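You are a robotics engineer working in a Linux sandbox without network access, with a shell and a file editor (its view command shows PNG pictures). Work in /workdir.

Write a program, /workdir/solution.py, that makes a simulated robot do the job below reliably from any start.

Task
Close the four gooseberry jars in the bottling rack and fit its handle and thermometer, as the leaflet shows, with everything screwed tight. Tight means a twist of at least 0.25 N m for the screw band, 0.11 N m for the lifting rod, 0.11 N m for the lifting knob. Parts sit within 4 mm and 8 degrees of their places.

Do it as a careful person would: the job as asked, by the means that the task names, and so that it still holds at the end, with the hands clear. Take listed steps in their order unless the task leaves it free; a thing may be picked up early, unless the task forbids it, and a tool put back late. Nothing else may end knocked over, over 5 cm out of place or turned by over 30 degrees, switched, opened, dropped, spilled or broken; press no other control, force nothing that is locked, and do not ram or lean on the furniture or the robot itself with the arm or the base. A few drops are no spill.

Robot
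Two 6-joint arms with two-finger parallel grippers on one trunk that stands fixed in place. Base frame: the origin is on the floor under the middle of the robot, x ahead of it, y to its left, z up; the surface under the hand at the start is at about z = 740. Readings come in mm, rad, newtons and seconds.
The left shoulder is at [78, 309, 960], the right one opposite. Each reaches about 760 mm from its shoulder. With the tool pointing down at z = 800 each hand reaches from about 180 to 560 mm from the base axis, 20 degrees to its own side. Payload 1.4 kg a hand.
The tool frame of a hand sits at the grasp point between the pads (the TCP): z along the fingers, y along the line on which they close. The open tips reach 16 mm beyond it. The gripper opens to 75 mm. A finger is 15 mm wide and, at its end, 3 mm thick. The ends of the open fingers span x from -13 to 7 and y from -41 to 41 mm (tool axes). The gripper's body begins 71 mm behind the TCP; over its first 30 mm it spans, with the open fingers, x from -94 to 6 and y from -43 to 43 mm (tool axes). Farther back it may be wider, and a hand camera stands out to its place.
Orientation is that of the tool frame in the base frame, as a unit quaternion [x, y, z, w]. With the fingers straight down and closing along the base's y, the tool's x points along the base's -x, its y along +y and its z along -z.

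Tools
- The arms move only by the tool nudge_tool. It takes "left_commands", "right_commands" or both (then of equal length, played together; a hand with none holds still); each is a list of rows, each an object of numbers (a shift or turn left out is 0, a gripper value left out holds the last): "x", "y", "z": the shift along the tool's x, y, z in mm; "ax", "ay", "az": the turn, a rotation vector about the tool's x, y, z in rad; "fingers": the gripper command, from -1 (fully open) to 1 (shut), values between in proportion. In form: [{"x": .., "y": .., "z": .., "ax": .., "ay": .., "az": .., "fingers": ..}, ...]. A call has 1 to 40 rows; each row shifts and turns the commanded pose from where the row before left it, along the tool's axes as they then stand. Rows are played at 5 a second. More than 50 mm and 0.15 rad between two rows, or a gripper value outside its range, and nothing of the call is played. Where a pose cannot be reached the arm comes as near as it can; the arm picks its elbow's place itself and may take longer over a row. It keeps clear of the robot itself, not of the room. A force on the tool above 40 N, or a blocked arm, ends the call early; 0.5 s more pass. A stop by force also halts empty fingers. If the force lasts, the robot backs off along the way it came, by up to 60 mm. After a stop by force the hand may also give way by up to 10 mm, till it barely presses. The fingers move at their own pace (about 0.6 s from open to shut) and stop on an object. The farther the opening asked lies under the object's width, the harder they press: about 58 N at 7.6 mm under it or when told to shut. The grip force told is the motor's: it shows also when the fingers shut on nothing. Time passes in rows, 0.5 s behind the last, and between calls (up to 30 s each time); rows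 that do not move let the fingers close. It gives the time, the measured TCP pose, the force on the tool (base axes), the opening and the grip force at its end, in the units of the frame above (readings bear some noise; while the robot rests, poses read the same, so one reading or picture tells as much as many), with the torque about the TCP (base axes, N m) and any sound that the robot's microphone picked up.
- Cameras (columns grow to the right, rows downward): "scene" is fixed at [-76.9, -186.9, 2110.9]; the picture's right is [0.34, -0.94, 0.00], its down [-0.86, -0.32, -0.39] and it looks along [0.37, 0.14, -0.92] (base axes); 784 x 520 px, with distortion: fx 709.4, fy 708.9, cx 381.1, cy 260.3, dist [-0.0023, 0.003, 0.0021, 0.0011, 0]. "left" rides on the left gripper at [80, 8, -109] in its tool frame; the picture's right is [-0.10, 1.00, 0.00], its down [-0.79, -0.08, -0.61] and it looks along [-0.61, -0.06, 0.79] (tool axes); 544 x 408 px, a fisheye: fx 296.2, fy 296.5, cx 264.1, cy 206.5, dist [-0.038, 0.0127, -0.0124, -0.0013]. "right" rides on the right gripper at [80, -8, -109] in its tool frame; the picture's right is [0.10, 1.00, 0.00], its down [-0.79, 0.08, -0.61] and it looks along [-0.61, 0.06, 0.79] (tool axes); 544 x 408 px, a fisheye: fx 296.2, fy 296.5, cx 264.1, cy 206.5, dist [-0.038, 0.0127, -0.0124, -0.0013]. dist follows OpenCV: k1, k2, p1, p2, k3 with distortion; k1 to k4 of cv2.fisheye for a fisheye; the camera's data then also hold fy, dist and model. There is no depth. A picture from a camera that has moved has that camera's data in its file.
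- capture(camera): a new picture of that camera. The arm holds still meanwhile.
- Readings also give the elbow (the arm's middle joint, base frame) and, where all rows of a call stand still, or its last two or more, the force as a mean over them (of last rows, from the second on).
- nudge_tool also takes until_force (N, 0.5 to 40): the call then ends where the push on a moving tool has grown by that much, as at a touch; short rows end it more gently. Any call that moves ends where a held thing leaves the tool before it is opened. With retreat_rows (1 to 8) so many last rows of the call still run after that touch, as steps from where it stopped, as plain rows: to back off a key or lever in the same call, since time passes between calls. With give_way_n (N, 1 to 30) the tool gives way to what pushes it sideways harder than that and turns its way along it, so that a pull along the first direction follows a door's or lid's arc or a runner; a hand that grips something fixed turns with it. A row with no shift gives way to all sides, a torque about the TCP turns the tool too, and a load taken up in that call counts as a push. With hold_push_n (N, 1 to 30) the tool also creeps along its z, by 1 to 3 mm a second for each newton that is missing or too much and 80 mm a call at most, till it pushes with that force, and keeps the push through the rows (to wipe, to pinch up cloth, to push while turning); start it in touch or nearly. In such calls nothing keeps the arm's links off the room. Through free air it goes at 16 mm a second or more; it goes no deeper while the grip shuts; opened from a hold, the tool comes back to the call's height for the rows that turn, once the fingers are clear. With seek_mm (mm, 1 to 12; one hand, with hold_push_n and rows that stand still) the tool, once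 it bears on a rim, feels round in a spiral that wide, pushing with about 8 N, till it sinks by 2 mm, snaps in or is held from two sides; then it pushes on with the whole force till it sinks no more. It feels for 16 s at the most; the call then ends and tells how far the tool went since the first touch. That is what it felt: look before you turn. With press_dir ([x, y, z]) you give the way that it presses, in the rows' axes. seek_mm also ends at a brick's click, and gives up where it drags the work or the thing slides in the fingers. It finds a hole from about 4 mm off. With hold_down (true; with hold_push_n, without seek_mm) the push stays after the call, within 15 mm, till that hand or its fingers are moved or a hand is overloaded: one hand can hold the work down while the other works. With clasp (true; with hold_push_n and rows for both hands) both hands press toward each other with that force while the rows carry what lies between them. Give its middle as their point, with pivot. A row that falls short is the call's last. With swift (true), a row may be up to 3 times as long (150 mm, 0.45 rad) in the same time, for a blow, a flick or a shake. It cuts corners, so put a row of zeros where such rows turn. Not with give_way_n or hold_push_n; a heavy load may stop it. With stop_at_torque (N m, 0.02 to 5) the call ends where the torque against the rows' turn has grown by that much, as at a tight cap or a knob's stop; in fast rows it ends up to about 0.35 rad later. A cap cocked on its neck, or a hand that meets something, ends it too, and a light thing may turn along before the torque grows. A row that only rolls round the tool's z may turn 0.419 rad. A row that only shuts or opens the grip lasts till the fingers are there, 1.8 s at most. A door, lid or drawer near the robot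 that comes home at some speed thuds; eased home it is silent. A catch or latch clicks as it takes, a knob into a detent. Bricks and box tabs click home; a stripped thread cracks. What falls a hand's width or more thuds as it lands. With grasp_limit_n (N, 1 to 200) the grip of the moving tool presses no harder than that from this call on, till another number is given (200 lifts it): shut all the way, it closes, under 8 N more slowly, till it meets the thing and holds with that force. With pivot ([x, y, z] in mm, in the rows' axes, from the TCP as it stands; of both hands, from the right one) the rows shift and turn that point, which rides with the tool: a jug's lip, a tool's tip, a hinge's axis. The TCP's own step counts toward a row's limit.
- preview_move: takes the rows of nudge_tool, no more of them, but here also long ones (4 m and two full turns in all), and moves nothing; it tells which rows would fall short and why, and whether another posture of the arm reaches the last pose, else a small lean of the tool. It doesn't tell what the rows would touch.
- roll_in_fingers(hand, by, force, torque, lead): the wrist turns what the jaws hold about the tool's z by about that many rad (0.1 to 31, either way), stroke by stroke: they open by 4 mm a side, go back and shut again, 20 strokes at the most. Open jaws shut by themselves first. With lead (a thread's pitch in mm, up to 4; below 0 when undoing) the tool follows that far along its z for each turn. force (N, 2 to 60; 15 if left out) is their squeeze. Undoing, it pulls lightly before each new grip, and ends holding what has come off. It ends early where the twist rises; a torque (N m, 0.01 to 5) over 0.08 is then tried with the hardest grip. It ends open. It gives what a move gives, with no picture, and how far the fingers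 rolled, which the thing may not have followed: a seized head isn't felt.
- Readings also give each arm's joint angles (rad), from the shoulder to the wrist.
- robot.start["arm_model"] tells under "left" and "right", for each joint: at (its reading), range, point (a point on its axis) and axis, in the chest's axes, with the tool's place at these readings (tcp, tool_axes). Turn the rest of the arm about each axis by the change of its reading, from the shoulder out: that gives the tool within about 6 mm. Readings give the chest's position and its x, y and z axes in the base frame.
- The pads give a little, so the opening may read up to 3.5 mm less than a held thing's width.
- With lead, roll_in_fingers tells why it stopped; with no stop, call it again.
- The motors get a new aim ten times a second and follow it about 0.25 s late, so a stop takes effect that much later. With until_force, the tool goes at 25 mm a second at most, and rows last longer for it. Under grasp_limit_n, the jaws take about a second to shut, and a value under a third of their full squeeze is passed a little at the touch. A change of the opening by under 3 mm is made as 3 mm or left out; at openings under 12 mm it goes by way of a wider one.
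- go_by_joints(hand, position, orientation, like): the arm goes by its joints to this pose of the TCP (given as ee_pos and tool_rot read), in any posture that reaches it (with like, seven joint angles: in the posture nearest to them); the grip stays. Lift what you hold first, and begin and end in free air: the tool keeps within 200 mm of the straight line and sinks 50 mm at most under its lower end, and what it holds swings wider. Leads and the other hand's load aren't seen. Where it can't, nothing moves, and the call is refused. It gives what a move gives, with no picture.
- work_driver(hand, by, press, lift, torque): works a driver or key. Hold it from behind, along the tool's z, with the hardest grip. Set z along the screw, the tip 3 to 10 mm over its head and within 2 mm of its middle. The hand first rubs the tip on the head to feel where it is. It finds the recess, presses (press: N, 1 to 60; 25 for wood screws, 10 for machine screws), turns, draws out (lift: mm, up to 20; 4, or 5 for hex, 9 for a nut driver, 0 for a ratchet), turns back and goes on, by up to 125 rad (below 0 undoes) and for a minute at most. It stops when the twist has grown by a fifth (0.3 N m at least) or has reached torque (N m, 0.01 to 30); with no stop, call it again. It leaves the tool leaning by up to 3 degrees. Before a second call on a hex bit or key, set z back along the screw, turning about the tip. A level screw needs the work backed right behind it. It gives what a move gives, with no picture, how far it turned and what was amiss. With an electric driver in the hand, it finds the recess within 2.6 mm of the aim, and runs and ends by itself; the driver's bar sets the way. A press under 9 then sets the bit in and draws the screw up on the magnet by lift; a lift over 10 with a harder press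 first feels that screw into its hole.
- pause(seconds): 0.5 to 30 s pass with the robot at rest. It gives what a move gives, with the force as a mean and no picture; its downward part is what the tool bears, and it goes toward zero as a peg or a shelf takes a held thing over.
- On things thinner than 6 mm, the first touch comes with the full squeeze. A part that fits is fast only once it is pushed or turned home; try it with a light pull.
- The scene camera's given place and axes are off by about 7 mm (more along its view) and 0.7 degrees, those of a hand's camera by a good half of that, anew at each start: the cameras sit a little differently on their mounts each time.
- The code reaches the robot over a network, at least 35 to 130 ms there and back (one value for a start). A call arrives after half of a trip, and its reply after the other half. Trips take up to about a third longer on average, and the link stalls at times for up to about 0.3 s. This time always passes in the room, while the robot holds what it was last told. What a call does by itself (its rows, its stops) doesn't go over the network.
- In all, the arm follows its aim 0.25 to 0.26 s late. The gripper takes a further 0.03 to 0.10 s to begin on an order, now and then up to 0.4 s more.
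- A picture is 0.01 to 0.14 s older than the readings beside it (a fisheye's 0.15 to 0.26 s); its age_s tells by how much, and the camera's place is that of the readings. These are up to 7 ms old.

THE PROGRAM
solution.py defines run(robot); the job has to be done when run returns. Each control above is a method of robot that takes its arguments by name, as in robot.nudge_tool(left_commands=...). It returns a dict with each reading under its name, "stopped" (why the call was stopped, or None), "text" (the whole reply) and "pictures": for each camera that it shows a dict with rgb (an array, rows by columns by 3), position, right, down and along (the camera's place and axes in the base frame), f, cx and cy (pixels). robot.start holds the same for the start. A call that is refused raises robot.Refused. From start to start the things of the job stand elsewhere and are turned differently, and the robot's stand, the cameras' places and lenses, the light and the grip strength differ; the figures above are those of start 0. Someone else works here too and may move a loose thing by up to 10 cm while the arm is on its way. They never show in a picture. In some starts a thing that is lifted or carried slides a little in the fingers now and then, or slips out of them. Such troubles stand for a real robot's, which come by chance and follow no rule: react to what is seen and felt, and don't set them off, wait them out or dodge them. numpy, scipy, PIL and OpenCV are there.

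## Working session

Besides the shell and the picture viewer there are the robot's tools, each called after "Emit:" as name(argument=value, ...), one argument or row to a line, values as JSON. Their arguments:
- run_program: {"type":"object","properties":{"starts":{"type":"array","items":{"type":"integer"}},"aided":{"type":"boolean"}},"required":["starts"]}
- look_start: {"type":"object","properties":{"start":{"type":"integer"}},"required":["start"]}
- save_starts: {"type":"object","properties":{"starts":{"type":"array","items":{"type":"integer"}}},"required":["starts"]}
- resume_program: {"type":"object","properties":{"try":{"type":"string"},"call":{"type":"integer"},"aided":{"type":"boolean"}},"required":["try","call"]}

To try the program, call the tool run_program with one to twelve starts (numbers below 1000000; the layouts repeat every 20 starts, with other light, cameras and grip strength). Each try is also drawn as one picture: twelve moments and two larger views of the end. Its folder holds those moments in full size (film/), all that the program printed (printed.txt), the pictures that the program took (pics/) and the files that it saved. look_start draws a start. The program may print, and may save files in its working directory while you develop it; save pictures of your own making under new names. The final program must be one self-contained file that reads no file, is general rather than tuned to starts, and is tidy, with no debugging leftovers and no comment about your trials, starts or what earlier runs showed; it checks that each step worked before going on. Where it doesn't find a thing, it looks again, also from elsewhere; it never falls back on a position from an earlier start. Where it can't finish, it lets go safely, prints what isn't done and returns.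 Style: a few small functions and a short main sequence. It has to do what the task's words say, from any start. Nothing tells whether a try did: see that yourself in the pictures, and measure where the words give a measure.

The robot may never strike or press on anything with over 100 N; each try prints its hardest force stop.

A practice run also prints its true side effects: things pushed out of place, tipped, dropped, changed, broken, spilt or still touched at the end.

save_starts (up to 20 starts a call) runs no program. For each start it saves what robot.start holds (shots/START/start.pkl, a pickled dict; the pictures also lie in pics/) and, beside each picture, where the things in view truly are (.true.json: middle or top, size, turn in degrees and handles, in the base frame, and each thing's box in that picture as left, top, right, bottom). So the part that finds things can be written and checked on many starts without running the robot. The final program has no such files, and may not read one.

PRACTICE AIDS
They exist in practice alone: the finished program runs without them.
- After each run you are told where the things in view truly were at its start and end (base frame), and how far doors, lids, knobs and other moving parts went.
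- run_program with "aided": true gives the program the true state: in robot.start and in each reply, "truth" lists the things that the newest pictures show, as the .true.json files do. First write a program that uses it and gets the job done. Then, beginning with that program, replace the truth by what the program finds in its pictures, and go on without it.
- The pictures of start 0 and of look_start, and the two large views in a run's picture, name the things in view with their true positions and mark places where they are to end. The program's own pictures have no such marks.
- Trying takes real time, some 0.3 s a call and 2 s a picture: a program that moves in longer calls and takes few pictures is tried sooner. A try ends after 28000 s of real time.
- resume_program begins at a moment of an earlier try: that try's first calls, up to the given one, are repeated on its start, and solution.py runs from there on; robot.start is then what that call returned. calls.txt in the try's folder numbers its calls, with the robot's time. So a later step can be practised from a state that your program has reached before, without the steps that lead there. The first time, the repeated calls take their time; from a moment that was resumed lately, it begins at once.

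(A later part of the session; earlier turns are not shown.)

```bash
cd /workdir; wc -l src/*.py; cat src/i_work.py src/j_job.py
```

```text
   95 src/a_geo.py
  263 src/b_arm.py
   69 src/c_hand.py
  171 src/c_view.py
  197 src/d_rack.py
   93 src/e_parts.py
  271 src/f_find.py
  175 src/g_plan.py
  218 src/h_look.py
  255 src/i_work.py
   84 src/j_job.py
 1891 total


# ---------------------------------------------------------------- handling the parts

class Fitting:
    """How a part goes on its base: the height of its foot when let go, how far it sinks in on the way there,
    how much farther it is screwed, by about what angle, and the twist at which the screwing ends."""

    def __init__(self, base, height, depth, thread=0, angle=0, twist=0):
        self.base, self.height, self.depth, self.thread, self.angle, self.twist = base, height, depth, thread, angle, twist


FITTINGS = {JAR: Fitting(POCKET, 8, 20), RING: Fitting(JAR, 70, 3), LID: Fitting(JAR, 65, 8),
            BAND: Fitting(JAR, 64, 12, 6, 555, 0.35), THERMOMETER: Fitting(TUBE, 8, 42),
            ROD: Fitting(STUD, 27, 6, 7.5, 2150, 0.2), KNOB: Fitting(ROD, 116.5, 4.5, 7.5, 2150, 0.2)}
TRIES = [(0, 0), (1.5, 0), (-1.5, 0), (0, 1.5), (0, -1.5), (3, 0), (-3, 0), (1.8, 1.8), (-1.8, -1.8), (1.8, -1.8), (-1.8, 1.8)]
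ASIDE = (0, 4.5)


class Seat:
    """The place where a part belongs."""

    def __init__(self, kind, base):
        self.kind, self.base, self.fitting, self.shift = kind, base, FITTINGS[kind], np.zeros(3)

    @property
    def pose(self):
        return shifted(self.base.pose @ frame(self.fitting.height * UP), self.shift)

    def has(self, thing):
        miss = thing.place - Thing(self.kind, self.pose).place
        return np.hypot(*miss[:2]) < 5 and -5 - self.fitting.thread < miss[2] < 4.5 and lean(thing.pose) < 8


def hover(thing, hold):
    """How far over a grasp the fingertips are clear of the part."""
    return max(thing.top - carry(thing.pose, hold.height * UP)[2] + 15, 25)


def approach(arm, goal):
    """Bring the open fingers down round a part."""
    arm.glide(over(goal, 19), step=12)
    arm.lower(over(goal, [12, 5.5, 0]))
    arm.settle(goal, 1.2, 3)


def reach_for(scene, arm, thing, hold, grasp, views):
    """Go over a part, make sure that it is still there, and lower the fingers round it."""
    scene.park(but=arm)
    travel(scene, arm, over(thing.pose @ grasp, hover(thing, hold)), width=hold.opening, rest=1)
    views = [view for view in views if view.chain is arm.chain] + [arm.look()]
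    refine(views, thing, STANDING if lean(thing.pose) < 0.1 else [2] * 6)
    if refine(views[-1:], thing, [0.7, 0.7, 0.4, 0.01, 0.01, 0.01]) < 0.01:
        raise Trouble(f"the {thing.kind.name} is no longer under the hand")
    goal = thing.pose @ grasp
    approach(arm, over(goal, 3) if hold is WALL else goal)
    if hold is WALL:
        arm.glide(over(goal, -2), step=4)


def take(scene, leg, thing, views):
    arm, hold = leg.arm, leg.hold
    arm.tried.append(thing.pose @ leg.grasp)
    reach_for(scene, arm, thing, hold, leg.grasp, views)
    arm.grip(0, grasp_limit_n=hold.force)
    held = centred(inverse(arm.pose) @ thing.pose, hold)
    if hold in SCOOPS:
        arm.glide(shifted(arm.pose, 14 * UP), step=4, rest=2)
    if abs(arm.width - hold.width) > 2.5:
        let_go(arm, hold)
        raise Trouble(f"the fingers did not get the {thing.kind.name}")
    arm.load, arm.hold, arm.held = thing, hold, held
    check_load(arm, 0)
    arm.glide(over(arm.pose, 40 if thing.kind is THERMOMETER else 14), step=8)
    arm.glide(reachable(arm, shifted(arm.pose, 12 * UP)), rest=1)
    arm.check_grip()
    arm.tried.pop()


def let_go(arm, hold):
    """Open the fingers and draw them up clear of the part."""
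    arm.follow([arm.pose], width=hold.release, rest=2, grasp_limit_n=200)
    arm.load = None
    arm.glide(over(arm.pose, 12), step=8)
    arm.glide(reachable(arm, over(arm.pose, 35)), step=15, width=OPEN if hold is WALL else None, rest=1)


def carry_over(scene, arm, end, height, rise):
    """Bring the held part to that height over a pose; returns how it is to be turned there, and a view from there."""
    spins = frame(axes=np.array([spin(yaw) for yaw in arm.hold.yaws]))
    goals = end @ spins @ inverse(arm.held)
    things = scene.around(Thing(arm.load.kind, end), arm.load)
    costs = [strain(arm, goals, hand_shape(arm.hold.opening), things, height) for height in (rise, 0)]
    costs = np.minimum(costs[0], costs[1] + TIGHT / 2)
    if costs.min() == np.inf:
        raise Trouble(f"the {arm.load.kind.name} cannot be put down as it is held")
    travel(scene, arm, shifted(goals[costs.argmin()], height * UP), rest=1)
    return spins[costs.argmin()], check_load(arm)


def press(arm, goal, height):
    """Lower the hand softly toward a height over a goal; returns the height that it has got to."""
    arm.glide(shifted(goal, height * UP), step=4, rest=1)
    return arm.pose[2, 3] - goal[2, 3]


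def push_home(arm, goal, depth, by_touch):
    """Lower a part into its seat; where it stops on the rim, lift it and try a little to the side.

    A seat too shallow to tell by the height alone is told by a first touch beside it."""
    rim, first = None if by_touch else depth, True
    for offset in [ASIDE] * by_touch + TRIES + [ASIDE] * by_touch:
        aim = shifted(goal, spin(heading(goal)) @ [*offset, 0])
        arm.glide(shifted(aim, (depth + (17 if first else 11)) * UP), step=12, rest=1)
        arm.lower(shifted(aim, np.outer(depth + np.array([10, 4] if first else [4]), UP)))
        height, first = press(arm, aim, max(depth - 8, -3)), False
        if -3 < depth - 8 and height < depth - 4:
            height = press(arm, aim, -3)
        arm.check_grip()
        rim = max(height, rim or 0) if by_touch else rim
        if height < rim - max(depth / 2, 2.3):
            return
        arm.glide(shifted(arm.pose, (aim[2, 3] + depth + 5 - arm.pose[2, 3]) * UP), step=8)
    raise Trouble(f"the {arm.load.kind.name} does not go in")


def put_in(scene, arm, seat):
    thing, depth = arm.load, seat.fitting.depth
    height = max(depth + 32, max(other.top for other in scene.fixed if other.kind in (POCKET, JAR, LID)) + 12 - seat.pose[2, 3])
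    turned, view = carry_over(scene, arm, seat.pose, height, depth + 8)
    if rack_moved(scene, view):
        find_rack(scene, arm)
        turned, view = carry_over(scene, arm, seat.pose, height, depth + 8)
    aim_at(scene, [view], seat)
    goal = seat.pose @ turned @ inverse(arm.held)
    if thing.kind is RING:
        arm.glide(shifted(goal, 20 * UP), step=12, rest=1)
        arm.lower(shifted(goal, np.outer([13, 7], UP)))
        press(arm, goal, 0)
    else:
        push_home(arm, goal, depth, thing.kind in (ROD, KNOB))
    thing.pose = seat.pose
    let_go(arm, arm.hold)


def put_down(scene, arm, end):
    """Lower the held part till it rests on the table or on a board, and let go."""
    thing = arm.load
    goal = end @ carry_over(scene, arm, end, 30, 25)[0] @ inverse(arm.held)
    arm.lower(shifted(goal, np.outer([18, 7], UP)))
    for height in (-5, -10, -15):
        if press(arm, goal, height) > height + 3:
            break
    thing.pose = arm.pose @ arm.held
    let_go(arm, arm.hold)


def widest_stroke(scene, thing, hold, pose):
    """An arm and its tool poses for a long, easy, clockwise turn about a part."""
    best = (np.inf,)
    for arm in scene.arms:
        costs = worst = strains(scene, arm, hold, pose, thing, 12)
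        for count in range(2, 26):
            worst = np.maximum(worst, np.roll(costs, count - 1, 1))
            pitch, first = np.unravel_index(worst.argmin(), worst.shape)
            if worst.min() + 40 / count < best[0]:
                best = worst.min() + 40 / count, arm, pose @ hold.grasps[pitch, first - np.arange(count)]
    if best[0] == np.inf:
        raise Trouble(f"no hand can turn the {thing.kind.name}")
    return best[1:]


def reach_round(scene, thing, hold, pose):
    """Lower the open fingers of either hand round a seated part that is to end at a pose; returns the arm and its stroke."""
    arm, poses = widest_stroke(scene, thing, hold, pose)
    scene.park(but=arm)
    travel(scene, arm, over(poses[0], hover(thing, hold) + (thing.pose - pose)[2, 3]), width=hold.opening, rest=1)
    check_seated(arm, thing)
    approach(arm, poses[0])
    return arm, poses


def centre_ring(scene, thing):
    """Close the fingers lightly round the jar's neck from two sides: that pushes the ring over the lip."""
    arm, poses = reach_round(scene, thing, NECK, thing.pose)
    arm.grip(0, grasp_limit_n=NECK.force)
    arm.follow([arm.pose], width=NECK.opening, rest=1)
    arm.follow(poses[1:13], rest=1)
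    arm.settle(poses[:13][-1], 1.5, 2)
    arm.grip(0)
    width = arm.width
    let_go(arm, NECK)
    if abs(width - NECK.width) > 2.5:
        raise Trouble("the ring does not go over the lip")
    check_seated(arm, thing, 0.36)


def stroke(arm, poses, hold, twist):
    """Grip, turn till the twist has grown by that much, and go back open; returns the angle turned and whether it has."""
    arm.settle(poses[0], 1.5, 2)
    arm.grip(0, grasp_limit_n=200)
    if abs(arm.width - hold.width) > 3.5:
        let_go(arm, hold)
        raise Trouble("the part to be screwed is not between the fingers")
    stopped = not arm.follow(shifted(poses[1:], (arm.pose[2, 3] - poses[0, 2, 3] - 2) * UP), stop_at_torque=twist)
    reached = np.argmin([np.linalg.norm(gap(arm.pose, pose)[3:]) for pose in poses])
    arm.follow([arm.pose], width=hold.opening - 4, rest=1)
    arm.follow(poses[reached::-1])
    return reached * hold.yaws[1], stopped


def tighten(scene, thing, seat):
    """Screw a part down till strokes in a row end at its twist: two, or more where that comes early."""
    hold, fitting = HOLDS[thing.kind][0], seat.fitting
    end = shifted(seat.pose, -fitting.thread * UP)
    arm, poses = reach_round(scene, thing, hold, end)
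    total, stops = 0, 0
    while stops < (2 if total > 0.8 * fitting.angle else 4) and total < fitting.angle + 900:
        angle, stopped = stroke(arm, poses, hold, fitting.twist)
        total, stops = total + angle + 5, stops + 1 if stopped else 0
    thing.pose = end
    let_go(arm, hold)
    if stops < 2:
        raise Trouble(f"the {thing.kind.name} does not get tight")
    check_seated(arm, thing)


def next_leg(scene, thing, seat):
    """The leg to a part's seat; where there is none, or where a ring is still on its puck, one to a place on the table."""
    onward = fitter(scene, thing, seat)
    leg, holds = onward(thing.pose), HOLDS[thing.kind]
    if thing.kind is RING and thing.pose[2, 3] > BOARD + 6 and not in_rack(scene.rack, thing.place):
        leg.cost, holds = np.inf, SCOOPS if lean(thing.pose) < 12 else holds
    elif thing.kind is RING:
        holds = [WALL]
    return leg if leg.cost < TIGHT else cheapest([leg] + relay_legs(scene, thing, holds, onward))


def bring(scene, thing, seat):
    """Take a part one step nearer to its seat; True once it is in."""
    leg = next_leg(scene, thing, seat)
    views = inspect(scene, leg.arm if leg.cost < np.inf else scene.nearer_arm(thing.place), thing)
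    if seat.has(thing):
        thing.pose = seat.pose
        return True
    leg = next_leg(scene, thing, seat)
    if leg.cost == np.inf:
        raise Trouble(f"no hand can take the {thing.kind.name}")
    take(scene, leg, thing, views)
    if not in_rack(scene.rack, leg.end[:3, 3]):
        put_down(scene, leg.arm, leg.end)
        return False
    put_in(scene, leg.arm, seat)
    check_seated(leg.arm, thing)
    return True


# ---------------------------------------------------------------- the job

def search_again(scene):
    """Look over the whole table for the parts that are unaccounted for."""
    views = [view for arm in scene.arms for view in survey(scene, arm)]
    scene.loose = [thing for thing in scene.loose if likeness(nearest_views(views, thing.place, 4), thing.kind, thing.pose) > 0.03]
    take_stock(scene, views)


def easiest(scene, seat):
    """The loose part that is best brought to a seat; one that lies on its side comes first, while there is room."""
    if sum(thing.kind is seat.kind for thing in scene.things) < seat.kind.count:
        search_again(scene)
    things = [thing for thing in scene.loose if thing.kind is seat.kind]
    if not things:
        scene.ruled_out.clear()
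        raise Trouble(f"no {seat.kind.name} is to be seen")
    return min(things, key=lambda thing: next_leg(scene, thing, seat).cost - TIGHT * (lean(thing.pose) > 45))


def free_hands(scene):
    """Put down what a hand still holds; what has slipped out lies somewhere under the hand."""
    for arm in scene.arms:
        if arm.holding:
            ends = [end for end, _ in rest_poses(arm.load.kind, free_spots(scene, arm.load)[:6])]
            shape, spins = arm.shape(), frame(axes=np.array([spin(yaw) for yaw in arm.hold.yaws]))
            put_down(scene, arm, min(ends, key=lambda end: strain(arm, end @ spins @ inverse(arm.held), shape, [], 25).min()))
        elif arm.load:
            pose = arm.pose @ arm.held
            arm.load.pose = resting(arm.load.kind, pose[:3, :3], carry(pose, arm.load.kind.middle * UP), BOARD)
            arm.load = None


def install(scene, seat):
    """Fetch a part, fit it and screw it tight; what goes wrong is tried again."""
    thing, troubled = None, False
    for _ in range(20):
        try:
            if troubled:
                free_hands(scene)
                if thing and in_rack(scene.rack, thing.place):
                    find_rack(scene, scene.nearer_arm(thing.place))
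            thing, troubled = thing or easiest(scene, seat), False
            if bring(scene, thing, seat):
                if seat.fitting.twist:
                    tighten(scene, thing, seat)
                elif thing.kind is RING:
                    centre_ring(scene, thing)
                scene.loose.remove(thing)
                scene.fixed.append(thing)
                return
        except Trouble as trouble:
            print(f"Trying again: {trouble}.")
            troubled = True
            if isinstance(trouble, Missing):
                scene.loose.remove(thing)
                scene.ruled_out.append(thing)
                thing = None
    raise Trouble(f"a {seat.kind.name} could not be fitted")


def clear_away(scene):
    """Leave the hands empty and out of the way."""
    try:
        free_hands(scene)
        scene.park()
    except Trouble as trouble:
        print(f"The hands are not clear: {trouble}.")


def run(robot):
    scene = Scene(robot)
    try:
        get_bearings(scene)
        for kind in KINDS:
            for base in [thing for thing in scene.fixed if thing.kind is FITTINGS[kind].base]:
                install(scene, Seat(kind, base))
        print("All done.")
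    except (Trouble, robot.Refused) as trouble:
        lacking = {kind.name: kind.count - sum(thing.kind is kind for thing in scene.fixed) for kind in KINDS}
        print(f"Not finished: {trouble}. Still to be fitted:", ", ".join(f"{n} x {name}" for name, n in lacking.items() if n))
    clear_away(scene)
```

```bash
cd /workdir; cat src/g_plan.py src/h_look.py
```

```text
# ---------------------------------------------------------------- grasps and free ways

PAD = (1, 0, 11)
TIGHT = 30


class Hold:
    """A way to grip a part: the point of its axis at a height comes to lie at a point of the tool (pad).

    The fingers open to release when they let go; with a roll (degrees) one of them is lower than the other."""

    def __init__(self, height, width, force, opening, pitches=range(-20, 61, 5), pad=PAD, yaws=np.arange(0, 360, 7.5),
                 release=None, roll=0):
        self.height, self.width, self.force, self.opening, self.pad = height, width, force, opening, np.array(pad, float)
        self.yaws, self.release = np.array(yaws), release or opening
        axes = np.array([[pointing(yaw, pitch) for yaw in self.yaws] for pitch in pitches]) @ turn([np.radians(roll), 0, 0])
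        self.grasps = frame(height * UP - axes @ self.pad, axes)


# A ring is pinched by its wall. Its puck fills its hole, so there one fingertip goes under the overhang and lifts it.
WALL = Hold(0.5, 5.4, 10, 22, pad=(1.5, -19.3, 15), release=11)
SCOOPS = [Hold(0, 5.2, 10, 22, (-10, -5, 0, 5, 10), (1, -side * 11.3, 24), release=16, roll=side * 35) for side in (-1, 1)]
NECK = Hold(-8, 43.3, 10, 64)
HOLDS = {  # the first one serves to fit the part
    JAR: [Hold(33, 51.7, 30, 72, yaws=range(0, 360, 60)), Hold(60, 43.2, 200, 57, range(-70, 71, 10)),
          Hold(24, 51.7, 200, 68, range(-130, 131, 10), yaws=range(0, 360, 60)),
          Hold(18, 59.5, 200, 72, range(-130, 131, 10), yaws=range(30, 360, 60))],
    RING: [WALL, *SCOOPS],
    LID: [Hold(18.5, 23.5, 20, 37)],
    BAND: [Hold(15, 51, 25, 70)],
    THERMOMETER: [Hold(131, 16.5, 30, 34), Hold(85, 12.6, 30, 30, range(-90, 91, 10))],
    ROD: [Hold(96, 19.5, 30, 38), Hold(60, 11.6, 30, 30, range(-90, 91, 10))],
    KNOB: [Hold(21, 36.7, 25, 56), Hold(7, 20.7, 30, 38, range(100, 261, 5))]}


def off_body(points):
    """How far points are from the trunk and from the shoulders' columns."""
    x, y, z = np.moveaxis(points, -1, 0)
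    return np.minimum(np.maximum(x - 170, z - 844), np.hypot(np.hypot(x - 60, np.abs(y) - 300), np.maximum(z - 912, 0)) - 95)


def clearance(poses, shape, things):
    """How far a shape (points in the tool's frame) keeps from things, boards and robot in each pose, up to 40 mm."""
    points = hand_points(poses, shape)
    gaps = np.minimum(points[..., 2] - np.where(shape[:, 2] > -5, TABLE - 6, BOARD), np.minimum(off_body(points), 40))
    for thing in things:
        hull = carry(thing.pose, thing.kind.hull)
        near = ((points > hull.min(0) - 40) & (points < hull.max(0) + 40)).all(-1)
        gaps[near] = np.minimum(gaps[near], thing.covers(points[near]))
    return (gaps - 3 * (shape[:, 2] < -30)).min(-1)


def strain(arm, poses, shape, things, rise=0, spare=12):
    """How awkward tool poses are: near the joints' ends, near things, or leaning; over TIGHT they may touch, at inf they will not do."""
    angles, room = arm.chain.readings_for(poses)
    room = np.minimum(room, arm.chain.readings_for(shifted(poses, rise * UP))[1] + 0.02) if rise else room
    room = np.minimum(room, np.minimum((poses[..., 0, 3] - 205) / 100, 1.3 - arm.outward * angles[..., 0]))
    clear = np.full(room.shape, -9.0)
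    clear[room > 0.03] = clearance(poses[room > 0.03], shape, things)
    cost = (6 * np.maximum(0.4 - room, 0) + 3 * np.maximum(1 - clear / spare, 0) ** 2 + 2 * np.arccos(-poses[..., 2, 2].clip(-1, 1)) ** 2
            + 0.3 * angles[..., 5] ** 2 + 0.5 * (angles[..., 4] - np.pi / 2) ** 2)
    return np.where(clear > spare / 6 - 6, cost + TIGHT * (clear < spare / 6) * (1 + spare / 30 - clear / 5), np.inf)


def reachable(arm, pose, elbow=0):
    """The pose, drawn in toward the shoulder as far as it has to be, or till the elbow is bent that much."""
    poses = shifted(pose, np.arange(0, 240, 3)[:, None] * unit((arm.chain.points[0] - pose[:3, 3]) * [1, 1, 0]))
    angles, room = arm.chain.readings_for(poses)
    return poses[np.argmax((room > 0.03) & (angles[:, 2] > elbow))]


def over(pose, height):
    """A tool pose drawn back upward, in the plane between its fingers, by one height or by many."""
    return shifted(pose, np.multiply.outer(height, unit(UP - pose[2, 1] * pose[:3, 1])))


def ascent(arm, posture, level):
    """Postures that lead from one up to a level, or as far as the arm gets."""
    start = arm.chain.true_tool(posture)
    poses = [reachable(arm, pose, min(posture[2] - 0.05, BENT)) for pose in line(start, over(start, level - start[2, 3]), 22)
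             if pose[2, 3] > start[2, 3] + 5]
    angles, room = arm.chain.readings_for(np.array([start, *poses]))
    return np.vstack([posture, angles[1:][np.minimum.accumulate(room[1:] > 0)]])


def ways(arm, goal):
    """Lists of postures that lead to a goal: the direct one, then ever higher ones."""
    end = arm.postures([goal])[0]
    yield arm.swing_path(arm.angles, end)
    for level in np.arange(min(arm.pose[2, 3], goal[2, 3]) + 25, TABLE + 330, 25):
        rise, fall = ascent(arm, arm.angles, level), ascent(arm, end, level)[::-1]
        yield np.vstack([rise[1:], arm.swing_path(rise[-1], fall[0]), fall[1:]])


def travel(scene, arm, goal, width=None, **options):
    """Take the hand and what it holds to a pose, by the lowest way that keeps clear."""
    shape = np.vstack([hand_shape(arm.width), arm.shape(width or OPEN)])
    things = [thing for thing in scene.things if thing is not arm.load]
    best = None
    for path in ways(arm, reachable(arm, goal)):
        steps = np.vstack([arm.angles, path])
        poses = arm.chain.true_tool(np.vstack([steps, (steps[1:] + steps[:-1]) / 2]))
        clear = clearance(poses, shape, things)
        needs = [clear[end] - 2 + 0.1 * np.linalg.norm(poses[:, :3, 3] - poses[end, :3, 3], axis=1) for end in (0, len(path))]
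        lack = (np.minimum(np.minimum(*needs), 22) - clear).max()
        best = min(best or (np.inf,), (lack, path), key=lambda way: way[0])
        if lack < 0:
            break
    arm.sag = arm.sag.clip(-0.03, 0.03)
    if not arm.follow_angles(best[1], width=width, **options):
        raise Trouble(f"the {arm.side} hand was stopped on its way")


class Leg:
    """An arm's best way to take a part from one pose to another in a hold."""

    def __init__(self, arm, hold, end, takes, puts):
        self.arm, self.hold, self.end = arm, hold, end
        costs = takes.min(1) + puts.min(1)
        self.cost, self.grasp = costs.min(), hold.grasps[costs.argmin(), takes[costs.argmin()].argmin()]


def cheapest(legs):
    return min(legs, key=lambda leg: leg.cost)


def strains(scene, arm, hold, pose, thing, rise):
    """The strain of each of a hold's grasps, with the part at a pose.

    Those that have failed there count more, and so do those on the low side of a ring that is askew."""
    poses = pose @ hold.grasps
    costs = strain(arm, poses, hand_shape(hold.opening), scene.around(Thing(thing.kind, pose), thing), rise)
    if hold is WALL and lean(pose) > 3:
        costs = costs + 3 * (1 - poses[..., 2, 1] / np.sin(np.radians(lean(pose))))
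    for failed in arm.tried:
        costs = costs + 2 * np.exp(-((poses - failed)[..., :3, :] ** 2 * [4, 4, 4, 0.002]).sum((-1, -2)))
    return costs


def fitter(scene, thing, seat):
    """A function that gives the best leg from any pose of a part to its seat."""
    hold, rise = HOLDS[thing.kind][0], seat.fitting.depth + 6
    puts = {arm: strains(scene, arm, hold, seat.pose, thing, rise) for arm in scene.arms}
    return lambda pose: cheapest(Leg(arm, hold, seat.pose, strains(scene, arm, hold, pose, thing, 0.7 * rise), puts[arm]) for arm in puts)


def free_spots(scene, thing):
    """Some plain places with room for a part, well apart from each other, those nearest to it first."""
    room = np.min([other.covers(scene.spots + 10 * UP) for other in scene.things if other is not thing], 0)
    spots = []
    for spot in sorted(scene.spots[room > min(60, np.median(room))], key=lambda spot: np.linalg.norm(spot - thing.place)):
        if all(np.linalg.norm(spot - other) > 70 for other in spots):
            spots.append(spot)
    return spots


def rest_poses(kind, spots):
    """Pairs of poses for a part at some spots, were they on a board: as it is let go, and as it settles."""
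    return [[resting(kind, axes, spot + axes @ UP * (kind.middle - kind.bulk[-1, 2] / 2), BOARD) for axes in pair]
            for spot in spots for leans in kind.rests.items() for pair in zip(*(attitudes(lean, 8) for lean in leans))]


def relay_legs(scene, thing, holds, onward):
    """First legs to places on the table; those cost less from which the part can be taken on to its seat."""
    takes = {(arm, hold): strains(scene, arm, hold, thing.pose, thing, 15) for arm in scene.arms for hold in holds}
    legs = []
    for end, settled in rest_poses(thing.kind, free_spots(scene, thing)[:10]):
        firsts = [Leg(arm, hold, end, costs, strains(scene, arm, hold, end, thing, 25)) for (arm, hold), costs in takes.items()
                  if costs.min() < np.inf]
        if firsts and cheapest(firsts).cost < np.inf:
            legs.append(cheapest(firsts))
            legs[-1].cost += min(onward(settled).cost, 2 * TIGHT) + np.linalg.norm(end[:3, 3] - thing.place) / 300
    return legs


# ---------------------------------------------------------------- keeping track of things

class Missing(Trouble):
    """A part is not where it was thought to be."""


class Scene:
    """The arms, the rack, the loose parts, the things that stay where they are, and plain spots on the table."""

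    def __init__(self, robot):
        self.arms = [Arm(robot, side) for side in ("left", "right")]
        self.rack, self.loose, self.fixed, self.ruled_out, self.spots = None, [], [], [], None

    @property
    def things(self):
        return self.loose + self.fixed

    def under(self, thing):
        """The fixed things on a part's axis."""
        return [other for other in self.fixed if np.hypot(*(other.place - thing.place)[:2]) < 9]

    def around(self, thing, *spared):
        return [other for other in self.things if other not in (*self.under(thing), thing, *spared)]

    def nearer_arm(self, place):
        return min(self.arms, key=lambda arm: np.linalg.norm(place - arm.chain.points[0]))

    def note_stand(self, thing):
        """Keep track of the puck or the holder that a part is on."""
        stand, level = STANDS.get(thing.kind, (None, 0))
        if lean(thing.pose) < 3 and abs(thing.pose[2, 3] - level) < 3:
            others = [other for other in self.fixed if other.kind is not stand or np.hypot(*(other.place - thing.place)[:2]) > 35]
            self.fixed = others + [Thing(stand, thing.pose)]

    def outline(self, eye):
        jars = [thing.place for thing in self.fixed if thing.kind is JAR]
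        return rack_outline(eye, [np.argmin(np.linalg.norm(carry(self.rack, POCKETS) - jar, axis=1)) for jar in jars])

    def park(self, but=None):
        for arm in self.arms:
            pose = frame([230, arm.outward * 480, TABLE + 230], pointing(arm.outward * 20))
            if arm is not but and np.linalg.norm(gap(arm.pose, pose)) > 40:
                travel(self, arm, pose)


def survey(scene, arm):
    """Views of the arm's half of the table, from above all that stands on it."""
    side, views = arm.outward, []
    scene.park(but=arm)
    for reach, pitch, angle in [(375, 5, a) for a in (40, 13, -13, -40)] + [(260, -10, a) for a in (-48, -15, 20, 55)]:
        place = arm.chain.points[0] + spin(side * angle) @ [reach, 0, 0]
        poses = frame([*place[:2], TABLE + 235], np.array([pointing(0.8 * side * angle, pitch + more) for more in range(0, 21, 4)]))
        travel(scene, arm, poses[np.argmax(arm.chain.readings_for(poses)[1] > 0.03)], width=OPEN, rest=1)
        views.append(arm.look())
    return views


def take_stock(scene, views):
    """Add the parts that are unaccounted for to the scene."""
    wanted = {kind: kind.count - sum(thing.kind is kind for thing in scene.things) for kind in KINDS}
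    for thing in find_things(views, scene.rack, wanted, scene.things, scene.ruled_out):
        scene.loose.append(thing)
        scene.note_stand(thing)
    scene.spots = plain_spots(views)


def get_bearings(scene):
    """Calibrate both arms on the rack and find all the parts."""
    views, sightings = [], {}
    for arm in scene.arms:
        seen = survey(scene, arm)
        scene.rack = learn_arm(arm, seen, sightings)
        views += seen
    for view in views:
        view.place()
    scene.fixed = [Thing(kind, scene.rack @ frame(place))
                   for kind, place in [(POCKET, pocket) for pocket in POCKETS] + [(TUBE, SLEEVE), (STUD, 0 * UP)]]
    take_stock(scene, views)


def stations(scene, arm, place, distances=(185, 220, 270)):
    """Two poses from which the camera has a free view of a place, from near by and from different sides."""
    axes = np.array([pointing(bearing(arm, place) + yaw, pitch) for yaw in range(-60, 61, 15) for pitch in range(-10, 51, 10)])
    poses = np.concatenate([aimed(arm, place, axes, distance) for distance in distances])
    sights = (poses @ arm.chain.mount)[:, :3, 3] - place
    things = [thing for thing in scene.things if thing is not arm.load]
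    costs = strain(arm, poses, arm.shape(), things, spare=40) + np.linalg.norm(sights, axis=1) / 40
    if costs.min() == np.inf:
        raise Trouble(f"the {arm.side} camera cannot be brought to look at {np.round(place)}")
    for thing in things:
        if np.hypot(*(thing.place - place)[:2]) > 20:
            costs += np.maximum(22 - thing.covers(place + sights[:, None] * np.linspace(0.2, 1, 12)[:, None]).min(1), 0) / 5
    apart = np.linalg.norm(unit(sights)[:, None] - unit(sights), axis=2)
    pair = np.unravel_index(np.argmin(costs[:, None] + costs + 12 * np.maximum(0.55 - apart, 0)), apart.shape)
    return sorted(poses[list(pair)], key=lambda pose: np.linalg.norm(gap(arm.pose, pose) * [1, 1, 1, 150, 150, 150]))


def look_closely(scene, arm, place, *distances):
    views = []
    scene.park(but=arm)
    for pose in stations(scene, arm, place, *distances):
        travel(scene, arm, pose, width=None if arm.load else OPEN, rest=1)
        views.append(check_load(arm) if arm.load else arm.look())
    return views


def find_rack(scene, arm):
    """Look for the rack; where it has been moved, move all that is in it along."""
    found = []
    for view in look_closely(scene, arm, scene.rack[:3, 3], (300, 350, 400)):
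        for guess in (scene.rack, frame(rack_guess(view)[1][:3, 3], scene.rack[:3, :3])):
            fit = spot_rack(view, guess, 30, range(-30, 31, 6), outline=scene.outline)
            place = view.ground(view.pixels(fit.pose[:3, 3]), TABLE)
            if fit.share > 0.55 and fit.count > 30:
                found.append((fit.count * unit(view.eye - place)[2], frame(place, spin(heading(fit.pose)))))
    if not found:
        raise Trouble("the rack is not to be seen")
    if all(np.linalg.norm(gap(scene.rack, pose) * [1, 1, 1, 90, 90, 90]) > 3.5 for _, pose in found):
        move = best_of(found)[1] @ inverse(scene.rack)
        for thing in scene.things:
            if in_rack(scene.rack, thing.place) and thing is not arm.load:
                thing.pose = move @ thing.pose
        scene.rack = move @ scene.rack


def turn_to_flats(views, pose):
    """A jar's pose, turned about its axis to where its six sides show."""
    poses = [pose @ frame(axes=spin(yaw)) for yaw in range(-30, 30, 3)]
    return poses[np.argmax([np.max(slide(views, FLATS, pose)) for pose in poses])]


def refine(views, thing, spread):
    """Fit a part's pose to views; returns how well the last of them shows it."""
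    thing.pose = fit_pose(views, thing.pose, thing.kind.outline, spread, (5, 4, 3, 2, 2), thing.kind.middle * UP).pose
    return likeness(views[-1:], thing.kind, thing.pose)


def inspect(scene, arm, thing):
    """Look at a loose part from near by and measure its pose; returns the views."""
    views = look_closely(scene, arm, thing.place)
    poses = [thing.pose] + starts(thing.kind, thing.place, thing.pose[2, 3] if in_rack(scene.rack, thing.place) else TABLE + 8)
    score, pose = best_match(views, thing.kind, poses)
    if score < (0.235 if thing.kind is JAR or in_rack(scene.rack, thing.place) else 0.19):
        raise Missing(f"the {thing.kind.name} is not where it was")
    thing.pose = turn_to_flats(views, pose) if thing.kind is JAR and lean(pose) < 45 else pose
    scene.note_stand(thing)
    return views


def centred(held, hold):
    """A part's pose in the tool's frame after the fingers have closed on it."""
    grasp = inverse(min(hold.grasps.reshape(-1, 4, 4), key=lambda grasp: -np.trace(held[:3, :3] @ grasp[:3, :3])))
    tilt = np.arctan2(np.cross(grasp[:3, 2], held[:3, 2])[1], grasp[:3, 2] @ held[:3, 2])
    point = carry(held, hold.height * UP) * [1, 0, 1] + hold.pad * [0, 1, 0]
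    return frame(point, turn([0, tilt, 0]) @ grasp[:3, :3]) @ frame(-hold.height * UP)


def seen_in_hand(arm, view, sinking):
    """The held part's pose in the tool's frame: it may have sunk in the fingers, and a ring swings about its wall."""
    own, kind = copy.copy(view), arm.load.kind
    own.pose = arm.chain.true_mount()
    if arm.hold is WALL:
        fits = [fit_pose([own], shifted(arm.held, [x, 0, 0]), kind.outline, [2, 0.7, 1.2, 4, 4, 0.4]) for x in range(-6, 7, 2)]
        return max(fits, key=lambda fit: fit.count).pose
    depths = np.arange(sinking + 1)
    shifts = -np.outer(depths, arm.pose[2, :3] * [1, 0, 1])
    start = shifted(arm.held, shifts[np.argmax(slide([own], kind, arm.held, shifts) - 0.004 * depths)])
    return fit_pose([own], start, kind.outline, [0.6, 0.3, 0.6, 0.4, 0.8, 0.4], (4, 3, 2, 2), arm.hold.height * UP).pose


def check_load(arm, sinking=12):
    """Feel whether the part is still in the fingers and see how far it has slid; returns the view, with the part masked."""
    thing, view = arm.load, arm.look()
    arm.check_grip()
    if thing.kind is not JAR:
        arm.held = seen_in_hand(arm, view, sinking)
    thing.pose = arm.pose @ arm.held
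    hide(view, carry(thing.pose, thing.kind.hull), 2)
    return view


def rack_moved(scene, view):
    """Whether a view shows that the rack is not where it is thought to be."""
    fit = fit_pose([view], scene.rack, scene.outline, [2, 2, 0.7, 0.1, 0.1, 0.5], (5, 4, 3, 2, 2))
    return fit.share < 0.45 and fit.count > 25 * fit.share


def refit(views, thing, spread):
    """The best fit of an upright part that may be some millimetres to a side."""
    guesses = thing.pose, best_shift(views, thing.kind, thing.pose, block(range(-7, 8), range(-7, 8), [0]))[1]
    fits = [fit_pose(views, pose, thing.kind.outline, spread, (5, 4, 3, 2, 2), thing.kind.middle * UP) for pose in guesses]
    return max(fits, key=lambda fit: fit.count)


def aim_at(scene, views, seat):
    """Correct a seat's pose by what views show of the things that the part goes on; a jar's glass shows only faintly."""
    base = seat.base
    if base.kind in (RING, ROD):
        fit = refit(views, base, [1.5, 1.5, 0.4, 0.1, 0.1, 0.1])
        seat.shift = (fit.pose - base.pose)[:3, 3] * (fit.share > 0.3)
        return
    fit = fit_pose(views, scene.rack, scene.outline, [2, 2, 0.7, 0.1, 0.1, 0.3], (6, 5, 4, 3, 2, 2))
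    pose = fit.pose @ inverse(scene.rack) @ base.pose if fit.share > 0.4 else base.pose
    if base.kind is JAR:
        pose = fit_pose(views, pose, JAR.outline, [0.8, 0.8, 0.2, 0.1, 0.1, 0.1], (4, 3, 2, 2), JAR.middle * UP).pose
    seat.shift = (pose - base.pose)[:3, 3]


def check_seated(arm, thing, least=0.24):
    """Look whether a part is where it was put; once more if it seems not, as the hand may still have been swaying."""
    for _ in range(2):
        views = [arm.look()]
        if plainness(views, thing.kind, refit(views, thing, [1.5, 1.5, 0.7, 1, 1, 1]).pose) > least:
            return
        arm.wait(1.5)
    raise Trouble(f"the {thing.kind.name} does not seem to sit right")
```

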